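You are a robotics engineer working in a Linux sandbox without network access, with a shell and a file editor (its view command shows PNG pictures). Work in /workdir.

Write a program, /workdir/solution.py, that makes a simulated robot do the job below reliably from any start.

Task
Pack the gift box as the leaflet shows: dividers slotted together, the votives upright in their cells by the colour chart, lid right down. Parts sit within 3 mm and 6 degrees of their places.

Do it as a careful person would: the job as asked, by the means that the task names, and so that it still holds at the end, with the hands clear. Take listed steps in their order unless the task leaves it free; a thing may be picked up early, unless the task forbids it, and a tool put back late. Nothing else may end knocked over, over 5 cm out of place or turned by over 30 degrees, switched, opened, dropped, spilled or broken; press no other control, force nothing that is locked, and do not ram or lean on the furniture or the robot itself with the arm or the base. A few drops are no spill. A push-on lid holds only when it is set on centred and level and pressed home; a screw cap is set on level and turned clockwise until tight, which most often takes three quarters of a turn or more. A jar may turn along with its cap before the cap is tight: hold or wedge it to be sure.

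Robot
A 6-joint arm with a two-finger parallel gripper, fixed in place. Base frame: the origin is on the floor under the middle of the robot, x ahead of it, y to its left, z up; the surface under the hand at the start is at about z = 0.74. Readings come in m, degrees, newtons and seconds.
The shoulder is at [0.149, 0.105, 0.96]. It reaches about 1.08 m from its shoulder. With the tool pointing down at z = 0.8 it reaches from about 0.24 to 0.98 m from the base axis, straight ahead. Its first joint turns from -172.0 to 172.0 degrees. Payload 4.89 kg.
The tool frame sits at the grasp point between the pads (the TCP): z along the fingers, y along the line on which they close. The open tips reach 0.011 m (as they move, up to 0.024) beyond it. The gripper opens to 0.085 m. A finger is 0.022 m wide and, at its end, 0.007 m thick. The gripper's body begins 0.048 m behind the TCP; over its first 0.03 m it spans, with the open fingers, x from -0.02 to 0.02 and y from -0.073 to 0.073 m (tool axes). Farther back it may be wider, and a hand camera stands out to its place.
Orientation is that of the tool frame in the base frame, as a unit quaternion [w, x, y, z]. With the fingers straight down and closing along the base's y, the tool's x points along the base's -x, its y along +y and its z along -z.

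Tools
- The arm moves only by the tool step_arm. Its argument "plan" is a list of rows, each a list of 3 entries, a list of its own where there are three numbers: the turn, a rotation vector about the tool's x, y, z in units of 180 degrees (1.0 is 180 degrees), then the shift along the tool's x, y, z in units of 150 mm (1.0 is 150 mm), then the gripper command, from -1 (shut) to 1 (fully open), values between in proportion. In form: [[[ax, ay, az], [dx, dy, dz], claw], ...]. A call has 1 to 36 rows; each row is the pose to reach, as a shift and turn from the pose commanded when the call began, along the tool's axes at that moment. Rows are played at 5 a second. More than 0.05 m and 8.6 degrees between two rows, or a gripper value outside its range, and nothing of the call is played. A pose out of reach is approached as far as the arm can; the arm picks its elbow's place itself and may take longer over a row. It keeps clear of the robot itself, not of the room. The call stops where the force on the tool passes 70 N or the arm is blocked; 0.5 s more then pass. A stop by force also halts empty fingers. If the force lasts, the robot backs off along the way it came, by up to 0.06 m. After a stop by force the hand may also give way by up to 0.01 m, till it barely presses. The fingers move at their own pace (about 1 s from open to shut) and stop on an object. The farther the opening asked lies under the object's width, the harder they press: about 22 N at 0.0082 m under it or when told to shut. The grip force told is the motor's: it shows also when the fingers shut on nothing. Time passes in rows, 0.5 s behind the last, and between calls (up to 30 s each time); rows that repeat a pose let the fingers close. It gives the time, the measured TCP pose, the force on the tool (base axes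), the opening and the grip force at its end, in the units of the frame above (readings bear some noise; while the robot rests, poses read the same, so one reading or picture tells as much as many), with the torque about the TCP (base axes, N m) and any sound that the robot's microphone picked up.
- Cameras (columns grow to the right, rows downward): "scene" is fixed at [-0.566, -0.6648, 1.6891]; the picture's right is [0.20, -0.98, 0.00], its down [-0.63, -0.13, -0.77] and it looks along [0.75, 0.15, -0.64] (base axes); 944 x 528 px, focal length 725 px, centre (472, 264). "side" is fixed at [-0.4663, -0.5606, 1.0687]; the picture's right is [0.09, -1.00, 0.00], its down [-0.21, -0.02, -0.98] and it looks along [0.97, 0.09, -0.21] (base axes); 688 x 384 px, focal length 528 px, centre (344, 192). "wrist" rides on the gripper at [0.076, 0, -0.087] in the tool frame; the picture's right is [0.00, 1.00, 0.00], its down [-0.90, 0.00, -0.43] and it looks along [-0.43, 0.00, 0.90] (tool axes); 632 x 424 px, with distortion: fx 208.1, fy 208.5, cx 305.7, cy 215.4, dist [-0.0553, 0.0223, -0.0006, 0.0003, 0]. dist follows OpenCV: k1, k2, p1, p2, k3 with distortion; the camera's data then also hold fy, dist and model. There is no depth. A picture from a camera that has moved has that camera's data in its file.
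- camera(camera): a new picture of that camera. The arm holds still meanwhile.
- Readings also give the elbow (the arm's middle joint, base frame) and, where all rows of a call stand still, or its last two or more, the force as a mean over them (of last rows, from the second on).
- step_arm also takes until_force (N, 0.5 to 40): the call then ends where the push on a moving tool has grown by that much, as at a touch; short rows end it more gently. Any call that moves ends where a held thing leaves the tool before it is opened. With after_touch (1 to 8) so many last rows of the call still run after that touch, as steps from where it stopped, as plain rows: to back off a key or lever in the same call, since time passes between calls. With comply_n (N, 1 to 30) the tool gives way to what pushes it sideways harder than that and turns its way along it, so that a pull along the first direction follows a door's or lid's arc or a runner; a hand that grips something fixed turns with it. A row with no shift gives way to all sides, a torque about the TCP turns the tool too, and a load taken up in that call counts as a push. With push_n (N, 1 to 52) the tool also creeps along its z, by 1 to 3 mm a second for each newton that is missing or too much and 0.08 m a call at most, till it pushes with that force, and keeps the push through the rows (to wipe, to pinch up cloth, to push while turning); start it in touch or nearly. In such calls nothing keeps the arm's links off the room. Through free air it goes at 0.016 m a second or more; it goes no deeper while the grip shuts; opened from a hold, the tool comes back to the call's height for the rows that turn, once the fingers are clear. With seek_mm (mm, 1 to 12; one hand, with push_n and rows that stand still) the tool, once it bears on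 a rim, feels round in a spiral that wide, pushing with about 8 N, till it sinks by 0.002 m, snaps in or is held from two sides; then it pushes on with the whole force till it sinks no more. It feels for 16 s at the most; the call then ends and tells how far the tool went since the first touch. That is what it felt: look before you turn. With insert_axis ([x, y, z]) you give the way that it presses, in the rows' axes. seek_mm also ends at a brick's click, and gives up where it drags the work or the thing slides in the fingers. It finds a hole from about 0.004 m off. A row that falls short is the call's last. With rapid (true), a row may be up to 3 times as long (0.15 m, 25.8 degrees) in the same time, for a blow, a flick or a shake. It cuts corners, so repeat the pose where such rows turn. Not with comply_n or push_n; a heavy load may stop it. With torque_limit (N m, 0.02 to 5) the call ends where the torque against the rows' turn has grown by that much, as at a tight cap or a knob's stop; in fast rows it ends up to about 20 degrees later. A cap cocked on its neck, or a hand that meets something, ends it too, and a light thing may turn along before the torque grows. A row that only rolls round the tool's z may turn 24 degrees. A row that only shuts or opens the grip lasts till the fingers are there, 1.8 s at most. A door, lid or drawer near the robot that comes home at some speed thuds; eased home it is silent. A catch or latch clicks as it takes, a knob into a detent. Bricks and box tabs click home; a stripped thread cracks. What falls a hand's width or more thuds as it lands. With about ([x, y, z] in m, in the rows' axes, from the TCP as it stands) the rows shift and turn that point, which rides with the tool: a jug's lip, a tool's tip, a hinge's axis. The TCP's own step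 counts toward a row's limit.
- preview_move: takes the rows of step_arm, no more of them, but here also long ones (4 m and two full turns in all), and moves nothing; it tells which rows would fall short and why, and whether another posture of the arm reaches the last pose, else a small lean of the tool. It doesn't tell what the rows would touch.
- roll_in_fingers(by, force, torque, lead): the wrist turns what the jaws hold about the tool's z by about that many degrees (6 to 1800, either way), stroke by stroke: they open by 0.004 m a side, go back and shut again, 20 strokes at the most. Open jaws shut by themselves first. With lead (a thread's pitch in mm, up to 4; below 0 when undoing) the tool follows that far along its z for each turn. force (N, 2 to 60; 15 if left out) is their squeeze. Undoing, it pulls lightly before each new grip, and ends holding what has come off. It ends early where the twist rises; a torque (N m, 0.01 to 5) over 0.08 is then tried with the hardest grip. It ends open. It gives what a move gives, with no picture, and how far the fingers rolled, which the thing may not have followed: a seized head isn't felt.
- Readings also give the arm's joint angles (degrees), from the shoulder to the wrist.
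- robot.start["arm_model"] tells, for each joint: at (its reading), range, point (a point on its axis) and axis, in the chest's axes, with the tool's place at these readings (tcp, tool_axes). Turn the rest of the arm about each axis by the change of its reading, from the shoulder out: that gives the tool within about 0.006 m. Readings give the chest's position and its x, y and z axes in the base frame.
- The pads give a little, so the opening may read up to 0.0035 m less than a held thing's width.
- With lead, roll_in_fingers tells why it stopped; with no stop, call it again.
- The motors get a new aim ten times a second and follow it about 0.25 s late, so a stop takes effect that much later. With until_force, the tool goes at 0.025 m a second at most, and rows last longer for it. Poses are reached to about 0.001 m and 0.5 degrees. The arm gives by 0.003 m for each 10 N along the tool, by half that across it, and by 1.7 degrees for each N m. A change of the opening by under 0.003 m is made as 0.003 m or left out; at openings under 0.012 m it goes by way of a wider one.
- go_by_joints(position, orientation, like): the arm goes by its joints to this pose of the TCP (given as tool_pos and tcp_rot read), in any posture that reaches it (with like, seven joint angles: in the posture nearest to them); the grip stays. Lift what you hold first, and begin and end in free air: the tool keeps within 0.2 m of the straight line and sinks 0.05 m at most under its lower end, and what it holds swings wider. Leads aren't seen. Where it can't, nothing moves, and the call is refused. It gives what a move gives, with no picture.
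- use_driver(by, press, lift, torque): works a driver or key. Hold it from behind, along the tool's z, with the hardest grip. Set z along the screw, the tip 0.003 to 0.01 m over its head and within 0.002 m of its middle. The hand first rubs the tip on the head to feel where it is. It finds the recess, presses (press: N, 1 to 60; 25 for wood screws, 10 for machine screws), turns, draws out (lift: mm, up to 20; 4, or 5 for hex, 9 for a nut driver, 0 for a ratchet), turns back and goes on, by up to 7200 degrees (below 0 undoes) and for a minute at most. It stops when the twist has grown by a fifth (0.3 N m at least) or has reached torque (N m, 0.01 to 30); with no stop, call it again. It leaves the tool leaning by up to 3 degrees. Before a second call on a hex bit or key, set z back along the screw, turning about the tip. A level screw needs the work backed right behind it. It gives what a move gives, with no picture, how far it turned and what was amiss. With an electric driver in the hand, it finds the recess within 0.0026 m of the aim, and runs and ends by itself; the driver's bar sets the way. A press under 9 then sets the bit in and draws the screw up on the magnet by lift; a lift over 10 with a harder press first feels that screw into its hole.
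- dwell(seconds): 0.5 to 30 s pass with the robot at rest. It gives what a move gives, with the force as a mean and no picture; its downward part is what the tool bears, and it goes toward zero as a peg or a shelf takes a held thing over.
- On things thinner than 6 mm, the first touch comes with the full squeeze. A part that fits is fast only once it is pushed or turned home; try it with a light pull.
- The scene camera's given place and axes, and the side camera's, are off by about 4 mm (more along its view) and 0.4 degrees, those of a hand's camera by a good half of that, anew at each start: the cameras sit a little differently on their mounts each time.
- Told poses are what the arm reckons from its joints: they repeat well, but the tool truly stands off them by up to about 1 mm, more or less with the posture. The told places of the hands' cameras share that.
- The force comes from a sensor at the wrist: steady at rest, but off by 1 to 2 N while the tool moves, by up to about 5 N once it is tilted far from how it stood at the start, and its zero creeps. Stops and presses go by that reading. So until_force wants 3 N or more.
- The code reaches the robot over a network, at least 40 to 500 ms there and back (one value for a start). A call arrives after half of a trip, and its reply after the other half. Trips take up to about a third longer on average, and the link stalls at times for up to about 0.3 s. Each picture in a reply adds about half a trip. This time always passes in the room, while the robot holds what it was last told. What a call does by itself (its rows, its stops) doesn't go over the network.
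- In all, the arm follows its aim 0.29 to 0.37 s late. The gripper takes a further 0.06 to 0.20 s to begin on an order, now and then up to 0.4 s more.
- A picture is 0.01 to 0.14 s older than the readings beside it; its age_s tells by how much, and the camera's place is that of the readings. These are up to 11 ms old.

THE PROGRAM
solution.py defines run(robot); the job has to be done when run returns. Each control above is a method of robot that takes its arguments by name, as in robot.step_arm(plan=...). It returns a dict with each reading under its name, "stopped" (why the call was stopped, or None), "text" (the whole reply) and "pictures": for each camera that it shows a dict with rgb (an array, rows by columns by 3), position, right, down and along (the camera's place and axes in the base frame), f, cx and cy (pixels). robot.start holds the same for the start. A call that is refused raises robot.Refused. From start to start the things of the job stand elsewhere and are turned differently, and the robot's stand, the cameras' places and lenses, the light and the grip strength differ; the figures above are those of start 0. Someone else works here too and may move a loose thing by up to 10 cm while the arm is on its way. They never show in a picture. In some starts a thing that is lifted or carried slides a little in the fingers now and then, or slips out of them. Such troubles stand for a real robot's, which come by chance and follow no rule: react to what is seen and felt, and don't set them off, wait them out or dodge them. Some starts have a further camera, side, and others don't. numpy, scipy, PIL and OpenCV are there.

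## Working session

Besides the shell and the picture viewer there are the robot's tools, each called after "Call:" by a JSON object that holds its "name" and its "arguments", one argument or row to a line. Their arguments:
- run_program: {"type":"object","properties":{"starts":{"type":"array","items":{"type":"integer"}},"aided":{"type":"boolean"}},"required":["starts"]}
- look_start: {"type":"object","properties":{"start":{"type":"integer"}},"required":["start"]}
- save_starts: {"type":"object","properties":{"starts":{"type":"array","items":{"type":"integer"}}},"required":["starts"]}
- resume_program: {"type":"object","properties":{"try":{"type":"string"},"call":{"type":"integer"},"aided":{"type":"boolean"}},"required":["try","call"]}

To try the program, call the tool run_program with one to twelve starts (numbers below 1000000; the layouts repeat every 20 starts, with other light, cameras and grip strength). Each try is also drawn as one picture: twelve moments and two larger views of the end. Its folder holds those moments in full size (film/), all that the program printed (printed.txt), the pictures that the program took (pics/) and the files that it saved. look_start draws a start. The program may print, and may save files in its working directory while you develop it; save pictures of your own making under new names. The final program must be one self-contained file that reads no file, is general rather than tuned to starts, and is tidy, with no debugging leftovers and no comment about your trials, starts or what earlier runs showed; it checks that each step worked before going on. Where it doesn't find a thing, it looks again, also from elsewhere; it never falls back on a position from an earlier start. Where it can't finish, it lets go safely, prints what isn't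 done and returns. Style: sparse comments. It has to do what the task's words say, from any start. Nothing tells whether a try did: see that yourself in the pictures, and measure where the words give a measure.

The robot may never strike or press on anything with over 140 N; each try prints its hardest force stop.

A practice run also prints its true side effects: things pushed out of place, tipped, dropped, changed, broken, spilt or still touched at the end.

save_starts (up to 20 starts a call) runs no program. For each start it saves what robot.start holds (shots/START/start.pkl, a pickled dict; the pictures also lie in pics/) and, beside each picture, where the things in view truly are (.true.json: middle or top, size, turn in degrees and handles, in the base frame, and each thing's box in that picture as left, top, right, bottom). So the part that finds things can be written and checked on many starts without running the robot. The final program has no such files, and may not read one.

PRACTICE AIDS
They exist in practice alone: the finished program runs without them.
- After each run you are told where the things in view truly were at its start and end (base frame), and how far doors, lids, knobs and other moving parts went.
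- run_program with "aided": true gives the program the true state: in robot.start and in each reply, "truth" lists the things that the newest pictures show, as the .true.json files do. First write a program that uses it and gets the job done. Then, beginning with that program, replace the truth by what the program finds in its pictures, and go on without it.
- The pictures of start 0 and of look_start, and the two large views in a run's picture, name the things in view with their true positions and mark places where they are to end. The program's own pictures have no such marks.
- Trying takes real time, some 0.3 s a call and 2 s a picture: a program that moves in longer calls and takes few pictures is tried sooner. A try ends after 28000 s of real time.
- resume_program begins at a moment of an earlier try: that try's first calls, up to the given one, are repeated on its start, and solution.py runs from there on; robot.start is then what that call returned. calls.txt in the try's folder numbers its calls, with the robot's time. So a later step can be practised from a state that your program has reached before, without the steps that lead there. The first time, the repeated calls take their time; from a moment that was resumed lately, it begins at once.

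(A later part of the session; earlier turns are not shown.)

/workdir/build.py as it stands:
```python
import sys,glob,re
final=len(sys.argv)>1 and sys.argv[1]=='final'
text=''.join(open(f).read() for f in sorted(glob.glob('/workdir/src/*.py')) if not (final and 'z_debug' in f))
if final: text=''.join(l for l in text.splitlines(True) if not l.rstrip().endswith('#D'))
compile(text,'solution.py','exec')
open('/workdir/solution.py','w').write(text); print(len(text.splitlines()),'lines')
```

```bash
cd /workdir && python3 build.py final && python3 lint.py; awk 'length>120' solution.py; wc -l solution.py; sed -n 1,420p solution.py
```

```text
1633 lines
unused def run
undefined set()
dev words ['log', 'open']
1633 solution.py
"""Packs the votive gift box: dividers, votives by the colour chart, lid."""
import contextlib
import copy
import itertools

import cv2
import numpy as np
from scipy import ndimage
from scipy.spatial import KDTree
from scipy.spatial.distance import cdist
from scipy.spatial.transform import Rotation

ATTEMPTS = 40
TABLE = 0.74
DOWN = np.diag([-1.0, 1.0, -1.0])
UP = np.array([0.0, 0.0, 1.0])
CAMERA_AT = np.array([0.0757, 0.0, -0.0872])
CAMERA_AXES = np.array([[0, 1, 0], [-0.90254, 0, -0.4306], [-0.4306, 0, 0.90254]]).T

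# log(red / green) and log(blue / green), relative to the table top
HUES = {'table': (0.0, 0.0), 'cream': (0.04, -0.11), 'ribbon': (0.15, -0.07),
        'green': (-0.25, -0.11), 'brown': (0.23, -0.35), 'pink': (0.46, 0.0),
        'blue': (-0.36, 0.13), 'yellow': (0.24, -0.70)}
KINDS = list(HUES) + ['dark']
COLOURS = ('pink', 'blue', 'yellow')
CHANNELS = {'light': (1 / 3, 1 / 3, 1 / 3), 'shade': (-1 / 3, -1 / 3, -1 / 3),
            'brown': (1, 0, -1), 'pink': (1, -0.7, -0.3), 'blue': (-1, 0.3, 0.7),
            'yellow': (0.3, 0.7, -1), 'red': (1, 0, 0), 'unred': (-1, 0, 0)}


def turn(axis, degrees):
    return Rotation.from_euler(axis, degrees, degrees=True).as_matrix()


def frame(position=(0, 0, 0), axes=np.eye(3)):
    result = np.eye(4)
    result[:3, :3], result[:3, 3] = axes, position
    return result


def level(x, y, z, yaw=0.0):
    return frame((x, y, z), turn('z', yaw))


def nudge(step):
    return frame(step[:3], Rotation.from_rotvec(step[3:6]).as_matrix())


def carry(pose, points):
    return np.asarray(points, float) @ pose[:3, :3].T + pose[:3, 3]


def inverse(pose):
    return np.linalg.inv(pose)


def wrap(angle, period=360.0):
    return (angle + period / 2) % period - period / 2


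def heading(vector):
    return np.degrees(np.arctan2(vector[1], vector[0]))


def yaw_of(pose):
    return heading(pose[:3, 0])


def tilt_of(pose):
    return np.degrees(np.arccos(np.clip(pose[2, 2], -1, 1)))


def turned_like(pose, other, period):
    """Of the poses that look the same, the one whose heading is nearest to the other's."""
    return pose @ level(0, 0, 0, period * round(wrap(yaw_of(other) - yaw_of(pose)) / period))


def apart(a, b):
    return np.linalg.norm(a[:2, 3] - b[:2, 3])


def unit(vectors):
    return vectors / np.maximum(np.linalg.norm(vectors, axis=-1, keepdims=True), 1e-12)


def grid(xs, ys, zs):
    return np.stack(np.meshgrid(xs, ys, zs, indexing='ij'), -1).reshape(-1, 3).astype(float)


def ring(radius, z, count):
    angles = np.arange(count) * 2 * np.pi / count
    return np.c_[radius * np.cos(angles), radius * np.sin(angles), np.full(count, z)]


def fourfold(points):
    return np.vstack([np.asarray(points, float) @ turn('z', 90 * k).T for k in range(4)])


def tip_length(opening):
    return 0.0237 - 0.0127 * (opening / 0.085) ** 2.5


class View:
    """A picture with its camera's geometry and its pixels sorted by colour."""

    def __init__(self, picture, mount=np.eye(4), opening=None, white=None):
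        self.focal = np.array([picture['f'], picture.get('fy', picture['f'])])
        self.centre = np.array([picture['cx'], picture['cy']]) - 0.5
        self.lens = np.array(picture.get('dist', np.zeros(5)), float)
        u, _, vt = np.linalg.svd(np.array([picture[k] for k in ('right', 'down', 'along')], float).T)
        self.told = frame(picture['position'], u @ vt)
        self.pose = self.told @ mount
        self.tool = self.told @ inverse(frame(CAMERA_AT, CAMERA_AXES))
        raw = np.asarray(picture['rgb'], np.float32)[..., :3]
        self.white = self.neutral(raw) if white is None else white
        self.rgb = raw / np.float32(self.white)
        self.hidden = np.zeros(raw.shape[:2], np.uint8)
        if opening is not None:
            self.hide_hand(opening)
        self.kinds = self.classify()
        self.cache = {}

    @staticmethod
    def neutral(raw):
        """The colour cast, taken from the bluest large grey area: the table top."""
        logs = np.log(cv2.blur(raw, (5, 5))[::3, ::3].reshape(-1, 3) + 4)
        hue = logs[:, [0, 2]] - logs[:, [1]]
        hue = hue[(logs[:, 1] > np.median(logs[:, 1]) - 0.3) & (np.abs(hue) < 0.17).all(1)]
        if len(hue) < 100:
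            return np.ones(3)
        blueness = hue[:, 1] - hue[:, 0]
        red, blue = np.median(hue[blueness >= np.percentile(blueness, 85)], 0)
        return np.exp([red, 0.0, blue])

    def classify(self):
        smooth = cv2.GaussianBlur(self.rgb, (0, 0), 0.8) + 4
        red, blue = np.log(smooth[..., 0] / smooth[..., 1]), np.log(smooth[..., 2] / smooth[..., 1])
        kinds = np.argmin([(red - u) ** 2 + (blue - v) ** 2 for u, v in HUES.values()], 0)
        dark = (kinds < 3) & (smooth[..., 1] < 0.36 * np.percentile(smooth[::4, ::4, 1], 90))
        return np.where(dark, KINDS.index('dark'), kinds).astype(np.uint8)

    def hide_hand(self, opening):
        half, tip = opening / 2, tip_length(opening) + 0.001
        pad = (0.012, [(half - 0.001, tip), (half + 0.009, tip), (half + 0.016, tip - 0.02),
                       (half - 0.001, tip - 0.04), (half + 0.016, tip - 0.04)])
        link = (0.02, [(half + 0.001, tip - 0.042), (half + 0.02, tip - 0.04), (half + 0.036, tip - 0.055),
                       (0.076, -0.07), (0.02, -0.09), (half / 2, -0.06)])
        palm = (0.03, [(0, -0.06), (0.04, -0.06), (0.04, -0.09), (0, -0.09)])
        for side in (1, -1):
            for depth, outline in (pad, link, palm):
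                corners = [(x, side * y, z) for x in (-depth, depth) for y, z in outline]
                self.hidden |= self.outline(carry(self.tool, corners))
        self.hidden[:6] = 1
        self.hidden = cv2.dilate(self.hidden, np.ones((5, 5), np.uint8))

    def outline(self, points):
        """The mask of a convex body."""
        mask = np.zeros_like(self.hidden)
        corners = np.round(self.project(points)).astype(np.int32)
        return cv2.fillConvexPoly(mask, cv2.convexHull(corners), 1)

    def without(self, bodies):
        """The same view with these bodies masked out."""
        other = copy.copy(self)
        other.hidden = np.bitwise_or.reduce([self.hidden] + [self.outline(points) for points in bodies])
        return other

    def plain(self, points, pose=None):
        """Image coordinates at unit focal length, before the lens distorts them."""
        pose = self.pose if pose is None else pose
        local = (np.asarray(points) - pose[:3, 3]) @ pose[:3, :3]
        return np.clip(local[..., :2] / np.maximum(local[..., 2:], 1e-4), -2.5, 2.5)

    def project(self, points, pose=None):
        xy = self.plain(points, pose)
        x, y = xy[..., 0], xy[..., 1]
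        k1, k2, p1, p2, k3 = self.lens
        r = x * x + y * y
        gain = 1 + r * (k1 + r * (k2 + r * k3))
        bent = np.stack([x * gain + 2 * p1 * x * y + p2 * (r + 2 * x * x),
                         y * gain + p1 * (r + 2 * y * y) + 2 * p2 * x * y], -1)
        return bent * self.focal + self.centre

    def read(self, image, pixels, outside=0.0):
        pixels = np.asarray(pixels, np.float32)
        if not pixels.size:
            return np.zeros(pixels.shape[:-1], np.float32)
        values = cv2.remap(image, pixels.reshape(len(pixels), -1, 2), None, cv2.INTER_LINEAR,
                           borderMode=cv2.BORDER_CONSTANT, borderValue=outside)
        return values.reshape(pixels.shape[:-1])

    def layer(self, name):
        """A 0..1 map of kinds joined by '|'; a leading '!' inverts it."""
        if name not in self.cache:
            wanted = [KINDS.index(kind) for kind in name.lstrip('!').split('|')]
            self.cache[name] = (np.isin(self.kinds, wanted) != name.startswith('!')).astype(np.float32)
        return self.cache[name]

    def channel(self, name):
        if ('channel', name) not in self.cache:
            self.cache['channel', name] = self.rgb @ np.float32(CHANNELS[name])
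        return self.cache['channel', name]

    def open_at(self, pixels):
        return self.read(np.float32(self.hidden == 0), pixels) > 0.99

    def share(self, name, points):
        """The share of the visible points that show this kind; NaN if few are visible."""
        pixels = self.project(points)
        seen = self.open_at(pixels)
        return float(self.read(self.layer(name), pixels)[seen].mean()) if seen.mean() > 0.25 else np.nan


def search(views, parts, yaws, centre, radius, pitch=0.004, count=1, spacing=0.03, unseen=0.45):
    """Slides a template over the table. Each part is a kind and points that should show it.

    Returns the best (score, pose) pairs; the score is the product of the parts' shares.
    """
    margin = int(max(np.linalg.norm(points[:, :2], axis=1).max() for _, points in parts) / pitch) + 2
    size = 2 * int(radius / pitch) + 1
    steps = (np.arange(size + 2 * margin) - margin - size // 2) * pitch
    planes, maps = {}, {}

    def plan(kind, z):
        if z not in planes:
            points = grid(centre[0] + steps, centre[1] + steps, [TABLE + z]).reshape(len(steps), -1, 3)
            pixels = [view.project(points) for view in views]
            planes[z] = [(view, at, view.open_at(at)) for view, at in zip(views, pixels)]
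        if (kind, z) not in maps:
            total = sum(view.read(view.layer(kind), at) * seen for view, at, seen in planes[z])
            number = sum(np.float32(seen) for _, _, seen in planes[z])
            maps[kind, z] = np.where(number > 0, total / np.maximum(number, 1), np.float32(unseen))
        return maps[kind, z]

    best, best_yaw = np.zeros((size, size), np.float32), np.zeros((size, size))
    for yaw in yaws:
        score = np.ones_like(best)
        for kind, points in parts:
            total = np.zeros_like(best)
            shifts = np.round((points @ turn('z', yaw).T)[:, :2] / pitch).astype(int) + margin
            for (i, j), z in zip(shifts, points[:, 2]):
                total += plan(kind, round(z, 4))[i:i + size, j:j + size]
            score *= total / len(points)
        score = cv2.GaussianBlur(score, (0, 0), 0.7)
        best_yaw[score > best] = yaw
        best = np.maximum(best, score)
    found = []
    offsets = steps[margin:-margin]
    for _ in range(count):
        i, j = np.unravel_index(best.argmax(), best.shape)
        found.append((float(best[i, j]), level(centre[0] + offsets[i], centre[1] + offsets[j], TABLE, best_yaw[i, j])))
        best[np.hypot(offsets[:, None] - offsets[i], offsets[None] - offsets[j]) < spacing] = 0
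    return found


class Edges:
    """Points on a body's edges, in its own frame. The channel rises towards `bright`."""

    def __init__(self, points, along, bright, channel):
        self.points = np.asarray(points, float).reshape(-1, 3)
        self.along = np.broadcast_to(np.asarray(along, float), self.points.shape)
        self.bright = np.broadcast_to(np.asarray(bright, float), self.points.shape)
        self.channel = channel

    def where(self, keep):
        return Edges(self.points[keep], self.along[keep], self.bright[keep], self.channel)


def silhouette(view, pose, corners, channel, gap=3.0):
    """The outline of a convex body as this view sees it."""
    flat = view.plain(carry(pose, corners)) * view.focal
    hull = cv2.convexHull(np.float32(flat), returnPoints=False)[:, 0]
    first, second = hull, np.roll(hull, -1)
    lengths = np.linalg.norm(flat[second] - flat[first], axis=1)
    ends = np.cumsum(lengths)
    marks = np.arange(gap / 2, max(ends[-1], gap), max(gap, ends[-1] / 300))
    side = np.minimum(np.searchsorted(ends, marks), len(ends) - 1)
    along = corners[second[side]] - corners[first[side]]
    points = corners[second[side]] - along * ((ends[side] - marks) / np.maximum(lengths[side], 1e-6))[:, None]
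    return Edges(points, unit(along), unit(corners.mean(0) - points), channel)


def trace(view, pose, edges, reach):
    """Finds each edge point in the picture: body points, found pixels, normals, which were found."""
    world = carry(pose, edges.points)
    pixels = view.project(world)
    tangent = unit(view.project(world + 1e-4 * edges.along @ pose[:3, :3].T) - pixels)
    normal = tangent[:, ::-1] * (1, -1)
    towards = view.project(world + 1e-4 * edges.bright @ pose[:3, :3].T) - pixels
    normal = normal * np.sign((towards * normal).sum(1))[:, None]
    seen = view.open_at((pixels[:, None] + np.array([-2, 2])[:, None] * normal[:, None])).all(1)
    if not seen.any():
        return np.zeros((0, 3)), np.zeros((0, 2)), np.zeros((0, 2)), np.zeros(0, bool)
    pixels, normal, tangent = pixels[seen], normal[seen], tangent[seen]
    offsets = np.arange(-reach - 2, reach + 2.01, 0.5)
    comb = (pixels[:, None, None] + offsets[:, None, None] * normal[:, None, None]
            + np.array([-1, 0, 1])[:, None] * tangent[:, None, None])
    profile = view.read(view.channel(edges.channel), comb).mean(2)
    slope = 2 * ndimage.gaussian_filter1d(profile, 1.2, axis=1, order=1)[:, 3:-3]
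    offsets = offsets[3:-3]
    rows, k = np.arange(len(slope)), slope[:, 1:-1].argmax(1) + 1
    before, top, after = slope[rows, k - 1], slope[rows, k], slope[rows, k + 1]
    shift = offsets[k] + 0.5 * np.clip((before - after) / np.minimum(2 * (before - 2 * top + after), -1e-6), -1, 1)
    found = (top >= before) & (top >= after) & (top > 3.0)
    return edges.points[seen], pixels + shift[:, None] * normal, normal, found


def settle(residuals, start, spread, scale):
    """Robust Gauss-Newton; `spread` says how far each unknown may be expected to stray from 0."""
    values, spread = np.array(start, float), np.asarray(spread, float)
    free = np.flatnonzero(spread)
    for _ in range(5):
        misses = residuals(values)
        slopes = np.array([(residuals(values + 1e-6 * np.eye(len(values))[k]) - misses) / 1e-6 for k in free]).T
        weighted = slopes.T / (1 + (misses / scale) ** 2)
        prior = 1 / spread[free] ** 2
        values[free] -= np.linalg.solve(weighted @ slopes + np.diag(prior), weighted @ misses + prior * values[free])
    return values


def fit(views, model, pose, spread, reaches=(6, 3, 2)):
    """Fits a body's pose to its edges. Returns it with the share of edge points that agree."""
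    step = np.zeros(6)
    for reach in reaches:
        now = pose @ nudge(step)
        traced = [(view,) + trace(view, now, edges, reach) for view in views for edges in model(view, now)]
        traced = [item for item in traced if len(item[1])]
        if sum(item[4].sum() for item in traced) < 8:
            return pose, 0.0

        def residuals(values):
            moved = pose @ nudge(values)
            return np.concatenate([((view.project(carry(moved, points)) - pixels) * normal).sum(1)[found]
                                   for view, points, pixels, normal, found in traced])

        step = settle(residuals, step, spread, max(0.5, reach / 4))
    nearest = min(np.linalg.norm(view.pose[:3, 3] - pose[:3, 3]) for view in views)
    agree = np.abs(residuals(step)) < np.clip(0.001 * views[0].focal[0] / nearest, 1, 1.6)
    return pose @ nudge(step), float(agree.sum() / sum(len(item[1]) for item in traced))


# Every body's frame lies in the middle of its foot, z up.
RIM, FLOOR, GROOVE, CELL = 0.0378, 0.0076, 0.0238, 0.0477
CARD_HEIGHT, CARD_THICKNESS, CARD_FOOT = 0.030, 0.0027, 0.012
VOTIVE_HEIGHT, VOTIVE_WIDTH = 0.050, 0.0385
LID_HEIGHT, KNOB_WIDTH, RAILS = 0.0635, 0.0255, 0.022
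RACK_SLOTS = [level(0, y, CARD_FOOT) for y in (-0.06, -0.02, 0.02, 0.06)]
CARD = np.vstack([grid([-0.0738, 0.0738], [-0.00135, 0.00135], [0.002, 0.028]),
                  grid([-0.0718, 0.0718], [-0.00135, 0.00135], [0, CARD_HEIGHT])])
VOTIVE = np.vstack([ring(0.0168, 0, 48), ring(0.0197, 0.048, 48), ring(0.0172, VOTIVE_HEIGHT, 48)])
LID = grid([-0.081, 0.081], [-0.081, 0.081], [0, LID_HEIGHT])
RACK_PARTS = [grid(xs, [-0.0803, 0.0803], zs) for xs, zs in (
    ((-0.06, 0.06), (0, 0.009)), ((-0.056, -0.04), (0.009, 0.0195)), ((0.04, 0.056), (0.009, 0.0195)))]
RACK = np.vstack(RACK_PARTS) * (1, 1, 1.1)
BODIES = {'card': CARD, 'votive': VOTIVE, 'lid': LID}
ON_TABLE = (0.02, 0.02, 0.001, 0, 0, 0.2)
ANYHOW = (0.01, 0.01, 0.01, 0.2, 0.2, 0.2)
WOOD = 'brown|yellow'


def board(across, up):
    """Points on the sloping face of the leaflet or the chart, seen from the front."""
    return grid(across, up, [0]) @ turn('x', 62).T


DISCS = board([-0.039, 0, 0.039], [0.107, 0.068, 0.029]).reshape(3, 3, 3).transpose(1, 0, 2)
BOX_TEMPLATE = [('cream', fourfold(grid([0.066], np.linspace(-0.06, 0.06, 6), [RIM]))),
                ('!cream', fourfold(grid([0.084], np.linspace(-0.07, 0.07, 6), [RIM]))),
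                ('table', fourfold(grid([0.112], [-0.05, 0, 0.05], [0]))),
                ('!table', fourfold(grid([0.073], [-0.072, 0], [RIM])))]
LID_TEMPLATE = [('green', fourfold(grid([0.017, 0.045, 0.074], [0.017, 0.045, 0.074], [LID_HEIGHT]))),
                ('ribbon', fourfold(grid([0.03, 0.05, 0.07], [-0.003, 0.003], [LID_HEIGHT])))]
RACK_TEMPLATE = [(WOOD, grid([-0.054, 0.054], np.linspace(-0.074, 0.074, 7), [0.012])),
                 (WOOD, grid(np.linspace(-0.054, 0.054, 5), [-0.074, 0, 0.074], [0.012])),
                 ('!' + WOOD, grid([-0.068, 0.068], [-0.078, -0.04, 0, 0.04, 0.078], [0.012])),
                 ('!' + WOOD, grid(np.linspace(-0.05, 0.05, 5), [-0.09, 0.09], [0.012]))]
CHART_TEMPLATE = [('pink|blue|yellow', DISCS.reshape(-1, 3)),
                  ('cream', board([-0.0195, 0.0195], [0.0485, 0.0875])),
                  ('cream', np.vstack([board([-0.064, 0.064], [0.029, 0.068, 0.107]),
                                       board([-0.04, 0, 0.04], [0.14])]))]
LEAFLET_TEMPLATE = [('cream', board(np.linspace(-0.2, 0.2, 12), [0.012])),
                    ('cream', board([-0.2, 0.2], [0.012, 0.06, 0.12])),
                    ('table', grid(np.linspace(-0.2, 0.2, 12), [-0.012], [0])),
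                    ('table', board([-0.225], [0.0, 0.012])), ('table', board([0.225], [0.0, 0.012])),
                    ('green', board([0.09, 0.125], [0.025, 0.065]))]
PACKED_TEMPLATE = [('!table', fourfold(grid([0.073], np.linspace(-0.072, 0.048, 6), [RIM]))),
                   ('table', fourfold(grid([0.112], [-0.05, 0, 0.05], [0]))),
                   ('!green', grid([-CELL, 0, CELL], [-CELL, 0, CELL], [RIM])),
                   ('green|cream|dark', fourfold(grid([0.0765], np.linspace(-0.072, 0.048, 6), [RIM]))),
                   ('!cream', fourfold(grid([0.084], np.linspace(-0.07, 0.07, 6), [RIM])))]
TEMPLATES = {'box': (BOX_TEMPLATE, range(0, 90, 6), 0.35), 'lid': (LID_TEMPLATE, range(0, 90, 6), 0.4),
             'rack': (RACK_TEMPLATE, range(0, 180, 6), 0.3), 'chart': (CHART_TEMPLATE, range(0, 360, 8), 0.45),
             'leaflet': (LEAFLET_TEMPLATE, range(0, 360, 3), 0.4)}


def span(half, step=0.006):
    return np.linspace(-half, half, int(2 * half / step) + 2)


SOLIDS = {'votive': np.vstack([ring(0.019, z, 16) for z in (0.002, 0.018, 0.034, 0.05)]),
          'box': np.vstack([fourfold(grid([0.071, 0.079], span(0.079), [RIM])),
                            fourfold(grid([0.079], span(0.079), [0.019])),
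                            grid(span(0.07, 0.02), span(0.07, 0.02), [FLOOR])]),
          'lid': np.vstack([fourfold(grid([0.081], span(0.081, 0.01), [0, 0.03, LID_HEIGHT])),
                            grid(span(0.07, 0.02), span(0.07, 0.02), [LID_HEIGHT]), ring(0.0125, 0.084, 6)]),
          'rack': np.vstack([grid(span(0.06), span(0.08), [0.009]),
                             grid([-0.056, -0.04, 0.04, 0.056], span(0.08), [RAILS])]),
          'card': grid(span(0.074), [0], [0, 0.015, CARD_HEIGHT]),
          'chart': np.vstack([board(span(0.07, 0.02), np.linspace(0, 0.157, 9)),
                              grid(span(0.07, 0.02), [0.08], [0, 0.06])]),
          'leaflet': np.vstack([board(span(0.21, 0.02), np.linspace(0, 0.3, 16)),
                                grid(span(0.21, 0.02), [0.07, 0.14], [0, 0.1])])}


def votive_template(colour):
    return [(colour, ring(0.014, 0.048, 8)), (shaded(colour), ring(0.012, 0.028, 6)),
            (shaded(colour), ring(0.011, 0.008, 6))]


def shaded(colour):
```

```bash
cd /workdir && sed -n 420,830p solution.py
```

```text
def shaded(colour):
    return WOOD if colour == 'yellow' else colour


def box_edges(view, pose):
    spots = np.arange(-0.068, 0.069, 0.003)
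    eye = inverse(pose) @ view.pose[:, 3]
    edges = []
    for offset, facing, ys in ((0.075, -1, spots[np.abs(np.abs(spots) - GROOVE) > 0.005]), (0.078, 1, spots)):
        points = fourfold(grid([offset], ys, [RIM]))
        outward = fourfold(np.tile([1, 0, 0], (len(ys), 1)))
        side = Edges(points, np.cross(UP, outward), facing * outward, 'light')
        edges.append(side if facing < 0 else side.where((unit(eye[:3] - points) * outward).sum(1) < -0.15))
    return edges


def lid_edges(view, pose):
    spots = np.arange(0.028, 0.078, 0.003)
    along = fourfold(np.tile([1, 0, 0], (len(spots), 1)))
    ribbons = [Edges(fourfold(grid(spots, [side * 0.0093], [LID_HEIGHT])), along, side * np.cross(along, UP), 'red')
               for side in (1, -1)]
    return ribbons + [silhouette(view, pose, LID, 'unred', 5)]


def righted(pose):
    """A pose stood upright, as a divider that leans in the rack is by the grip."""
    return level(*carry(pose, (0, 0, 0.005))[:2], pose[2, 3], yaw_of(pose))


def rack_edges(view, pose):
    mask = np.bitwise_or.reduce([view.outline(carry(pose, part)) for part in RACK_PARTS])
    inner = np.float32(cv2.erode(mask, np.ones((5, 5))))
    outlines = [silhouette(view, pose, part, 'brown') for part in RACK_PARTS]
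    return [edges.where(view.read(inner, view.project(carry(pose, edges.points))) < 0.5) for edges in outlines]


def card_edges(view, pose):
    """The parts of a divider's outline that aren't seen against card or wood."""
    edges = silhouette(view, pose, CARD, 'brown', 1)
    pixels = view.project(carry(pose, edges.points))
    normal = unit(view.project(carry(pose, edges.points + 1e-4 * edges.along)) - pixels)[:, ::-1] * (1, -1)
    sides = [view.read(view.layer(WOOD), pixels + step * normal) for step in (-5, 5)]
    return [edges.where(np.minimum(*sides) < 0.3)]


def card_end_edges(view, pose):
    """The ends of a divider, which stand out from the rack."""
    edges = silhouette(view, pose, CARD, 'brown', 1)
    rack = view.outline(carry(pose @ level(0, 0, -CARD_FOOT), RACK * (1.04, 2, 1)))
    return [edges.where(view.read(np.float32(rack), view.project(carry(pose, edges.points))) < 0.1)]


def votive_edges(colour, above=-1.0):
    def model(view, pose):
        edges = silhouette(view, pose, VOTIVE, colour, 2)
        edges = edges.where(edges.points[:, 2] > above)
        if not len(edges.points):
            return []
        pixels = view.project(carry(pose, edges.points))
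        beyond = pixels + 5 * unit(pixels - pixels.mean(0))
        alone = view.read(view.layer(colour), beyond) < 0.5
        return [edges.where(alone) if alone.mean() > 0.6 else edges]
    return model


class Thing:
    """A body; its sort is a votive's colour, or whether a divider's slots are to face up or down."""

    def __init__(self, kind, pose, sort=None):
        self.kind, self.pose, self.sort = kind, pose, sort

    def __str__(self):
        return {'card': f'divider (slots {self.sort})', 'votive': f'{self.sort} votive'}.get(self.kind, self.kind)

    def at(self, pose):
        return Thing(self.kind, pose, self.sort)

    def like(self, other):
        return (self.kind, self.sort) == (other.kind, other.sort)

    @property
    def edges(self):
        models = {'box': box_edges, 'lid': lid_edges, 'rack': rack_edges, 'card': card_edges}
        boxed = self.pose[2, 3] > TABLE + FLOOR / 2
        return models.get(self.kind) or votive_edges(self.sort, 0.035 if boxed else -1.0)

    def measure(self, *views):
        """Where a part that stands ready is seen, and the share of its edges that agree."""
        if self.kind != 'card':
            return fit(views, self.edges, self.pose, (0.02, 0.02, 0, 0, 0, 0.2 * (self.kind == 'lid')), (9, 4, 2))
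        starts = [self.pose @ frame(axes=turn('x', lean)) for lean in (0, -9, 9)]
        fits = [fit(views, card_end_edges, start, (0.01, 0.003, 0.0002, 0.05, 0, 0.02)) for start in starts]
        return max(fits, key=lambda item: round(item[1], 1))


def fit_mount(views, box):
    """Fits the hand camera's true place on its mount, and the box, to several views of the box."""
    values = np.zeros(12)
    spread = (0.005,) * 3 + (0.008,) * 3 + (0.02, 0.02, 0.0007, 0, 0, 0.2)
    for reach in (9, 6, 4, 3, 2, 2):
        traced = []
        for view in views:
            view.pose, now = view.told @ nudge(values[:6]), box @ nudge(values[6:])
            seen, _ = fit([view], box_edges, now, (0.02, 0.02, 0.01, 0, 0, 0.2), (reach, reach / 2, 2))
            traced += [(view,) + trace(view, seen, edges, 2) for edges in box_edges(view, seen)]

        def residuals(guess):
            mount, pose = nudge(guess[:6]), box @ nudge(guess[6:])
            return np.concatenate([
                ((view.project(carry(pose, points), view.told @ mount) - pixels) * normal).sum(1)[found]
                for view, points, pixels, normal, found in traced]) / 3

        values = settle(residuals, values, spread, max(0.15, (reach - 2) / 3))
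    mount, box = nudge(values[:6]), box @ nudge(values[6:])
    agreement = []
    for view in views:
        view.pose = view.told @ mount
        seen, share = fit([view], box_edges, box, ON_TABLE, (2,))
        agreement.append(share if apart(seen, box) < 0.001 else 0.0)
    return mount, box, agreement


def chart_colours(view, chart):
    """The chart's colours, top row first, or None if they aren't plain to see."""
    patch = ring(0.007, 0, 6) @ turn('x', 62).T
    shares = np.array([[view.share(colour, carry(chart, disc + patch)) for colour in COLOURS]
                       for disc in DISCS.reshape(-1, 3)])
    pattern = [COLOURS[k] for k in shares.argmax(1)]
    return pattern if (shares.max(1) > 0.7).all() and all(pattern.count(colour) == 3 for colour in COLOURS) else None


def ends_shown(views, card):
    """How much is seen of a divider's ends, which stand out from the rack."""
    ends = carry(card, grid([-0.069, 0.069], [0], [0.008, 0.015, 0.022]))
    return np.fmax.reduce([view.share(WOOD, ends) for view in views])


def notch_depth(views, card):
    """How much the top edge of a divider darkens where its slots would open."""
    dips = []
    for view, x in itertools.product(views, (-GROOVE, GROOVE)):
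        xs = x + np.arange(-0.012, 0.0121, 0.0005)
        top = grid(xs, np.linspace(-0.002, 0.002, 9), [CARD_HEIGHT])
        pixels = view.project(carry(card, top)).reshape(len(xs), 9, 2)
        if view.open_at(pixels).all():
            strip = view.read(view.channel('light'), pixels)
            flanks = np.abs(xs - x) > 0.006
            line = strip[:, strip[flanks].mean(0).argmax()]
            trend = np.polyval(np.polyfit(xs[flanks], line[flanks], 1), xs)
            dips.append(np.abs(line / trend - 1)[np.abs(xs - x) < 0.003].mean())
    return dips


WRIST_RADIUS = 0.055
SIGHTING_BIAS = 0.0006


class Setback(Exception):
    """A step didn't work; the table has to be looked over before going on."""


class Stuck(Exception):
    """The job can't go on."""


def pointing_down(position, yaw, lean=0.0):
    """A pose of the hand; at a yaw equal to its bearing the camera is on the robot's side."""
    return frame(position, turn('z', yaw) @ DOWN @ turn('y', -lean))


def facing(pose):
    return heading(pose[:3, 1]) - 90


def lean_of(pose):
    return 180 - tilt_of(pose)


def twist(pose):
    """How far the wrist is turned from the middle of its range."""
    return wrap(facing(pose) - heading(pose[:3, 3]) + 12)


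def easiest(poses):
    return min(poses, key=lambda pose: abs(twist(pose)))


def raised(pose, height):
    return frame((0, 0, height)) @ pose


def at_height(pose, z):
    return raised(pose, z - pose[2, 3])


def between(a, b, share):
    spin = Rotation.from_matrix(a[:3, :3].T @ b[:3, :3]).as_rotvec()
    return frame(a[:3, 3] + share * (b[:3, 3] - a[:3, 3]), a[:3, :3] @ Rotation.from_rotvec(share * spin).as_matrix())


def angle_between(a, b):
    return np.degrees(Rotation.from_matrix(a[:3, :3].T @ b[:3, :3]).magnitude())


def waypoints(stops, stride):
    """Poses along straight legs, at most a stride apart, closer at the start and the end."""
    legs = [max(np.linalg.norm(b[:3, 3] - a[:3, 3]) / stride, angle_between(a, b) / 8, 1e-6)
            for a, b in zip(stops, stops[1:])]
    ends = np.cumsum(legs)
    count = int(ends[-1] + 2.6) if ends[-1] > 0.4 else 1
    steps = np.minimum(1, 0.4 * np.minimum(np.arange(count) + 1, count - np.arange(count)))
    marks = np.cumsum(steps) / steps.sum() * ends[-1]
    chosen = np.minimum(np.searchsorted(ends, marks), len(legs) - 1)
    return [between(stops[k], stops[k + 1], 1 - (ends[k] - mark) / legs[k]) for k, mark in zip(chosen, marks)]


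def hand_blocks(opening):
    """Boxes that enclose one half of the hand, in the tool's frame."""
    half, tip = opening / 2, tip_length(opening)
    return np.array([((-0.011, half, tip - 0.008), (0.011, half + 0.008, tip)),
                     ((-0.011, half, tip - 0.033), (0.011, half + 0.013, tip - 0.008)),
                     ((-0.014, half, tip - 0.045), (0.014, half + 0.02, tip - 0.033)),
                     ((-0.02, 0, -0.09), (0.02, half + 0.034, tip - 0.045)),
                     ((-0.02, 0, -0.09), (0.02, 0.066, -0.052)),
                     ((-0.06, 0, -0.28), (0.05, 0.05, -0.085)),
                     ((0.04, 0, -0.14), (0.112, 0.028, -0.075))])


def wrist_balls(pose):
    """The middles of balls that enclose the arm's wrist joints."""
    last = carry(pose, (0, 0, -0.242))
    left = turn('z', heading(last) + 75)[:, 0]
    middle = last - 0.1 * unit(np.cross(pose[:3, 2], left))
    return np.array([last, middle, middle - 0.06 * left, middle - 0.127 * left])


def underside(pose, opening, load=None):
    """The height above the table of the lowest point of the hand and of what it holds."""
    up = pose[2, :3] * (1, -np.sign(pose[2, 1]), 1)
    lows = [pose[2, 3] + (hand_blocks(opening) * up).min(1).sum(1).min(), wrist_balls(pose)[:, 2].min() - WRIST_RADIUS]
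    if load:
        lows.append(carry(pose @ load.pose, BODIES[load.kind])[:, 2].min())
    return min(lows) - TABLE


def clearance(pose, opening, points, load=None):
    """The least distance from these points to the wrist, the hand and what it holds."""
    local = carry(inverse(pose), points)
    folded = np.c_[local[:, 0], np.abs(local[:, 1]), local[:, 2]]
    gaps = [(folded, low, high) for low, high in hand_blocks(opening)]
    if load:
        gaps.append((carry(inverse(load.pose), local), BODIES[load.kind].min(0), BODIES[load.kind].max(0)))
    hand = min((np.maximum(np.maximum(low - at, at - high), 0) ** 2).sum(1).min() for at, low, high in gaps)
    return min(np.sqrt(hand), cdist(wrist_balls(pose), points).min() - WRIST_RADIUS)


class Hand:
    """The arm with its gripper and its camera."""

    def __init__(self, robot):
        self.robot, self.reading = robot, robot.start
        self.aim, self.unsure = self.pose, True
        self.opening, self.load, self.grip, self.left_at = 0.085, None, 0.0, self.pose
        self.mount, self.white = np.eye(4), None

    @property
    def pose(self):
        w, x, y, z = self.reading['tcp_rot']
        return frame(self.reading['tool_pos'], Rotation.from_quat([x, y, z, w]).as_matrix())

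    @property
    def width(self):
        return self.reading['gripper_width']

    @property
    def squeezing(self):
        return self.reading['gripper_force'] > 0.6

    def rows(self, poses):
        rows, last, claw = [], np.zeros(3), float(np.clip(self.opening / 0.0425 - 1, -1, 1))
        for step in inverse(self.aim) @ np.array(poses):
            spin = Rotation.from_matrix(step[:3, :3]).as_rotvec() / np.pi
            last = min(spin, spin - 2 * unit(spin), key=lambda option: np.linalg.norm(option - last))
            rows.append([last.tolist(), (step[:3, 3] / 0.15).tolist(), claw])
        return rows

    def play(self, poses, **options):
        """One call of the arm. Rows count from the commanded pose, which is tracked here."""
        start = self.aim
        self.reading = self.robot.step_arm(plan=self.rows(poses), **options)
        text = self.reading['text']
        stopped = bool(self.reading['stopped']) or 'out of reach' in text
        trust = 1.0 if stopped or self.unsure else min(1.0, 0.35 + 3 * np.linalg.norm(poses[-1][:3, 3] - start[:3, 3]))
        self.aim, self.unsure = between(poses[-1], self.pose, trust), stopped
        if self.load and (self.width < self.grip / 2 or not self.squeezing or 'left the tool' in text):
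            lost, self.load, self.left_at = self.load, None, self.pose
            raise Setback(f'the {lost} slipped out of the fingers')
        return not stopped

    def move(self, *stops, stride=0.04, **options):
        """Goes through the stops. False if the arm was stopped on the way."""
        poses = waypoints((self.aim,) + stops, stride) + [stops[-1]]
        calls = -(-len(poses) // 22)
        size = -(-len(poses) // calls)
        return all(self.play(poses[k:k + size], **options) for k in range(0, len(poses), size))

    def feel(self, goal, force=4.0):
        """Goes slowly to the goal. False if it touched something first."""
        return self.move(goal, stride=0.01, until_force=force)

    def wiggle(self, start, depth):
        """Sinks from the start in small circles, so that an edge finds its way into a slot."""
        radii = 0.0015 * np.minimum(1, np.minimum(np.arange(1, 25) / 2, np.arange(23, -1, -1) / 4))
        self.play([frame(turn('z', 45 * k) @ (radius, 0, -depth * k / 23)) @ start for k, radius in enumerate(radii)],
                  until_force=8)

    def press(self, force):
        """Pushes straight down with this force, for as long as the tool sinks."""
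        for _ in range(5):
            height = self.pose[2, 3]
            self.play([self.aim] * 5, push_n=force, insert_axis=(-self.aim[2, :3]).tolist())
            self.aim, self.unsure = self.pose, True
            if self.pose[2, 3] > height - 0.001:
                break

    def set_fingers(self, opening):
        self.opening = opening
        self.play([self.aim] * 2)

    def let_go(self, opening):
        self.load, self.left_at = None, self.pose
        self.set_fingers(opening)

    def reaches(self, *poses):
        reply = self.robot.preview_move(plan=self.rows(poses))
        return 'every row is in reach' in reply['text']

    def load_bodies(self, pose):
        return [carry(pose @ self.load.pose, BODIES[self.load.kind] * 1.08)] if self.load else []

    def look(self):
        reply = self.robot.camera(camera='wrist')
        view = View(reply['pictures']['wrist'], self.mount, self.width, self.white)
        self.white = view.white
        return view


class Bench:
    """What stands where on the table, and how the hand gets about above it."""

    def __init__(self, robot):
        self.robot, self.hand = robot, Hand(robot)
        self.fixtures, self.loose, self.places, self.packed = {}, [], [], []
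        self.views, self.later_views, self.failures = [], [], []

    @property
    def box(self):
        return self.fixtures['box']

    def everything(self):
        return [*self.fixtures.values(), *self.loose, *(place.at(self.box.pose @ place.pose) for place in self.packed)]

    def obstacles(self, *ignored):
        points = [carry(thing.pose, SOLIDS[thing.kind]) for thing in self.everything() if thing not in ignored]
        return np.vstack(points + [[(0, 0, -1)]])

    def route(self, start, goal, opening, load):
        """Stops that lead up, across and over the goal, clear of everything if that can be had."""
        points = self.obstacles()

        def stops(lift, inward):
            ends = [raised(pose, max(0, 0.08 + lift - underside(pose, opening, load))) for pose in (start, goal)]
            middle = between(*ends, 0.5)
            spin = wrap(heading(middle[:3, 3]) - 12 + (twist(start) + twist(goal)) / 2 - facing(middle))
            middle[:3, :3] = turn('z', 180 * round(spin / 180)) @ middle[:3, :3]
            middle[:2, 3] -= inward * unit(middle[:2, 3])
            return [ends[0], middle, ends[1]]

        def room(option):
            return min(clearance(pose, opening, points, load) for pose in waypoints(option, 0.03))

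        options = [stops(lift, inward) for lift in (0, 0.03, 0.06) for inward in (0, 0.04, 0.08)]
        return next((option for option in options if room(option) > 0.011), None) or max(options, key=room)

    def travel(self, goal, opening=None):
        hand = self.hand
        hand.opening = hand.opening if opening is None else opening
        near = apart(hand.aim, goal) < 0.02 and angle_between(hand.aim, goal) < 10
        stops = [] if near else self.route(hand.aim, goal, max(hand.width, hand.opening), hand.load)
        if not hand.move(*stops, goal, stride=0.03 if hand.load else 0.04):
            raise Setback('the arm was stopped on its way')

    def within_reach(self, opening, goal, *further):
        hand = self.hand
        return hand.reaches(*self.route(hand.aim, goal, opening, hand.load), goal, *further)

    def look_from(self, pose):
        self.travel(pose, None if self.hand.load else 0.085)
        return self.hand.look()

    def overview(self, place, side=0.0, reach=1.0):
        bearing = max(heading(place) + side, -80)
        spot = turn('z', bearing) @ (np.clip(reach * np.linalg.norm(place[:2]), 0.38, 0.7), 0, 1.09)
        if not self.fixtures and self.hand.aim[2, 3] < 1.07:
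            self.hand.move(at_height(self.hand.aim, 1.09))
        return self.look_from(pointing_down(spot, bearing))

    def overviews(self, place, wide=False):
        stations = ((-50, 1.0), (-15, 0.7), (12, 1.3), (42, 1.2)) if wide else ((22, 1.0), (0, 1.0), (-28, 1.0))
        return [self.overview(place, side, reach) for side, reach in stations]
```

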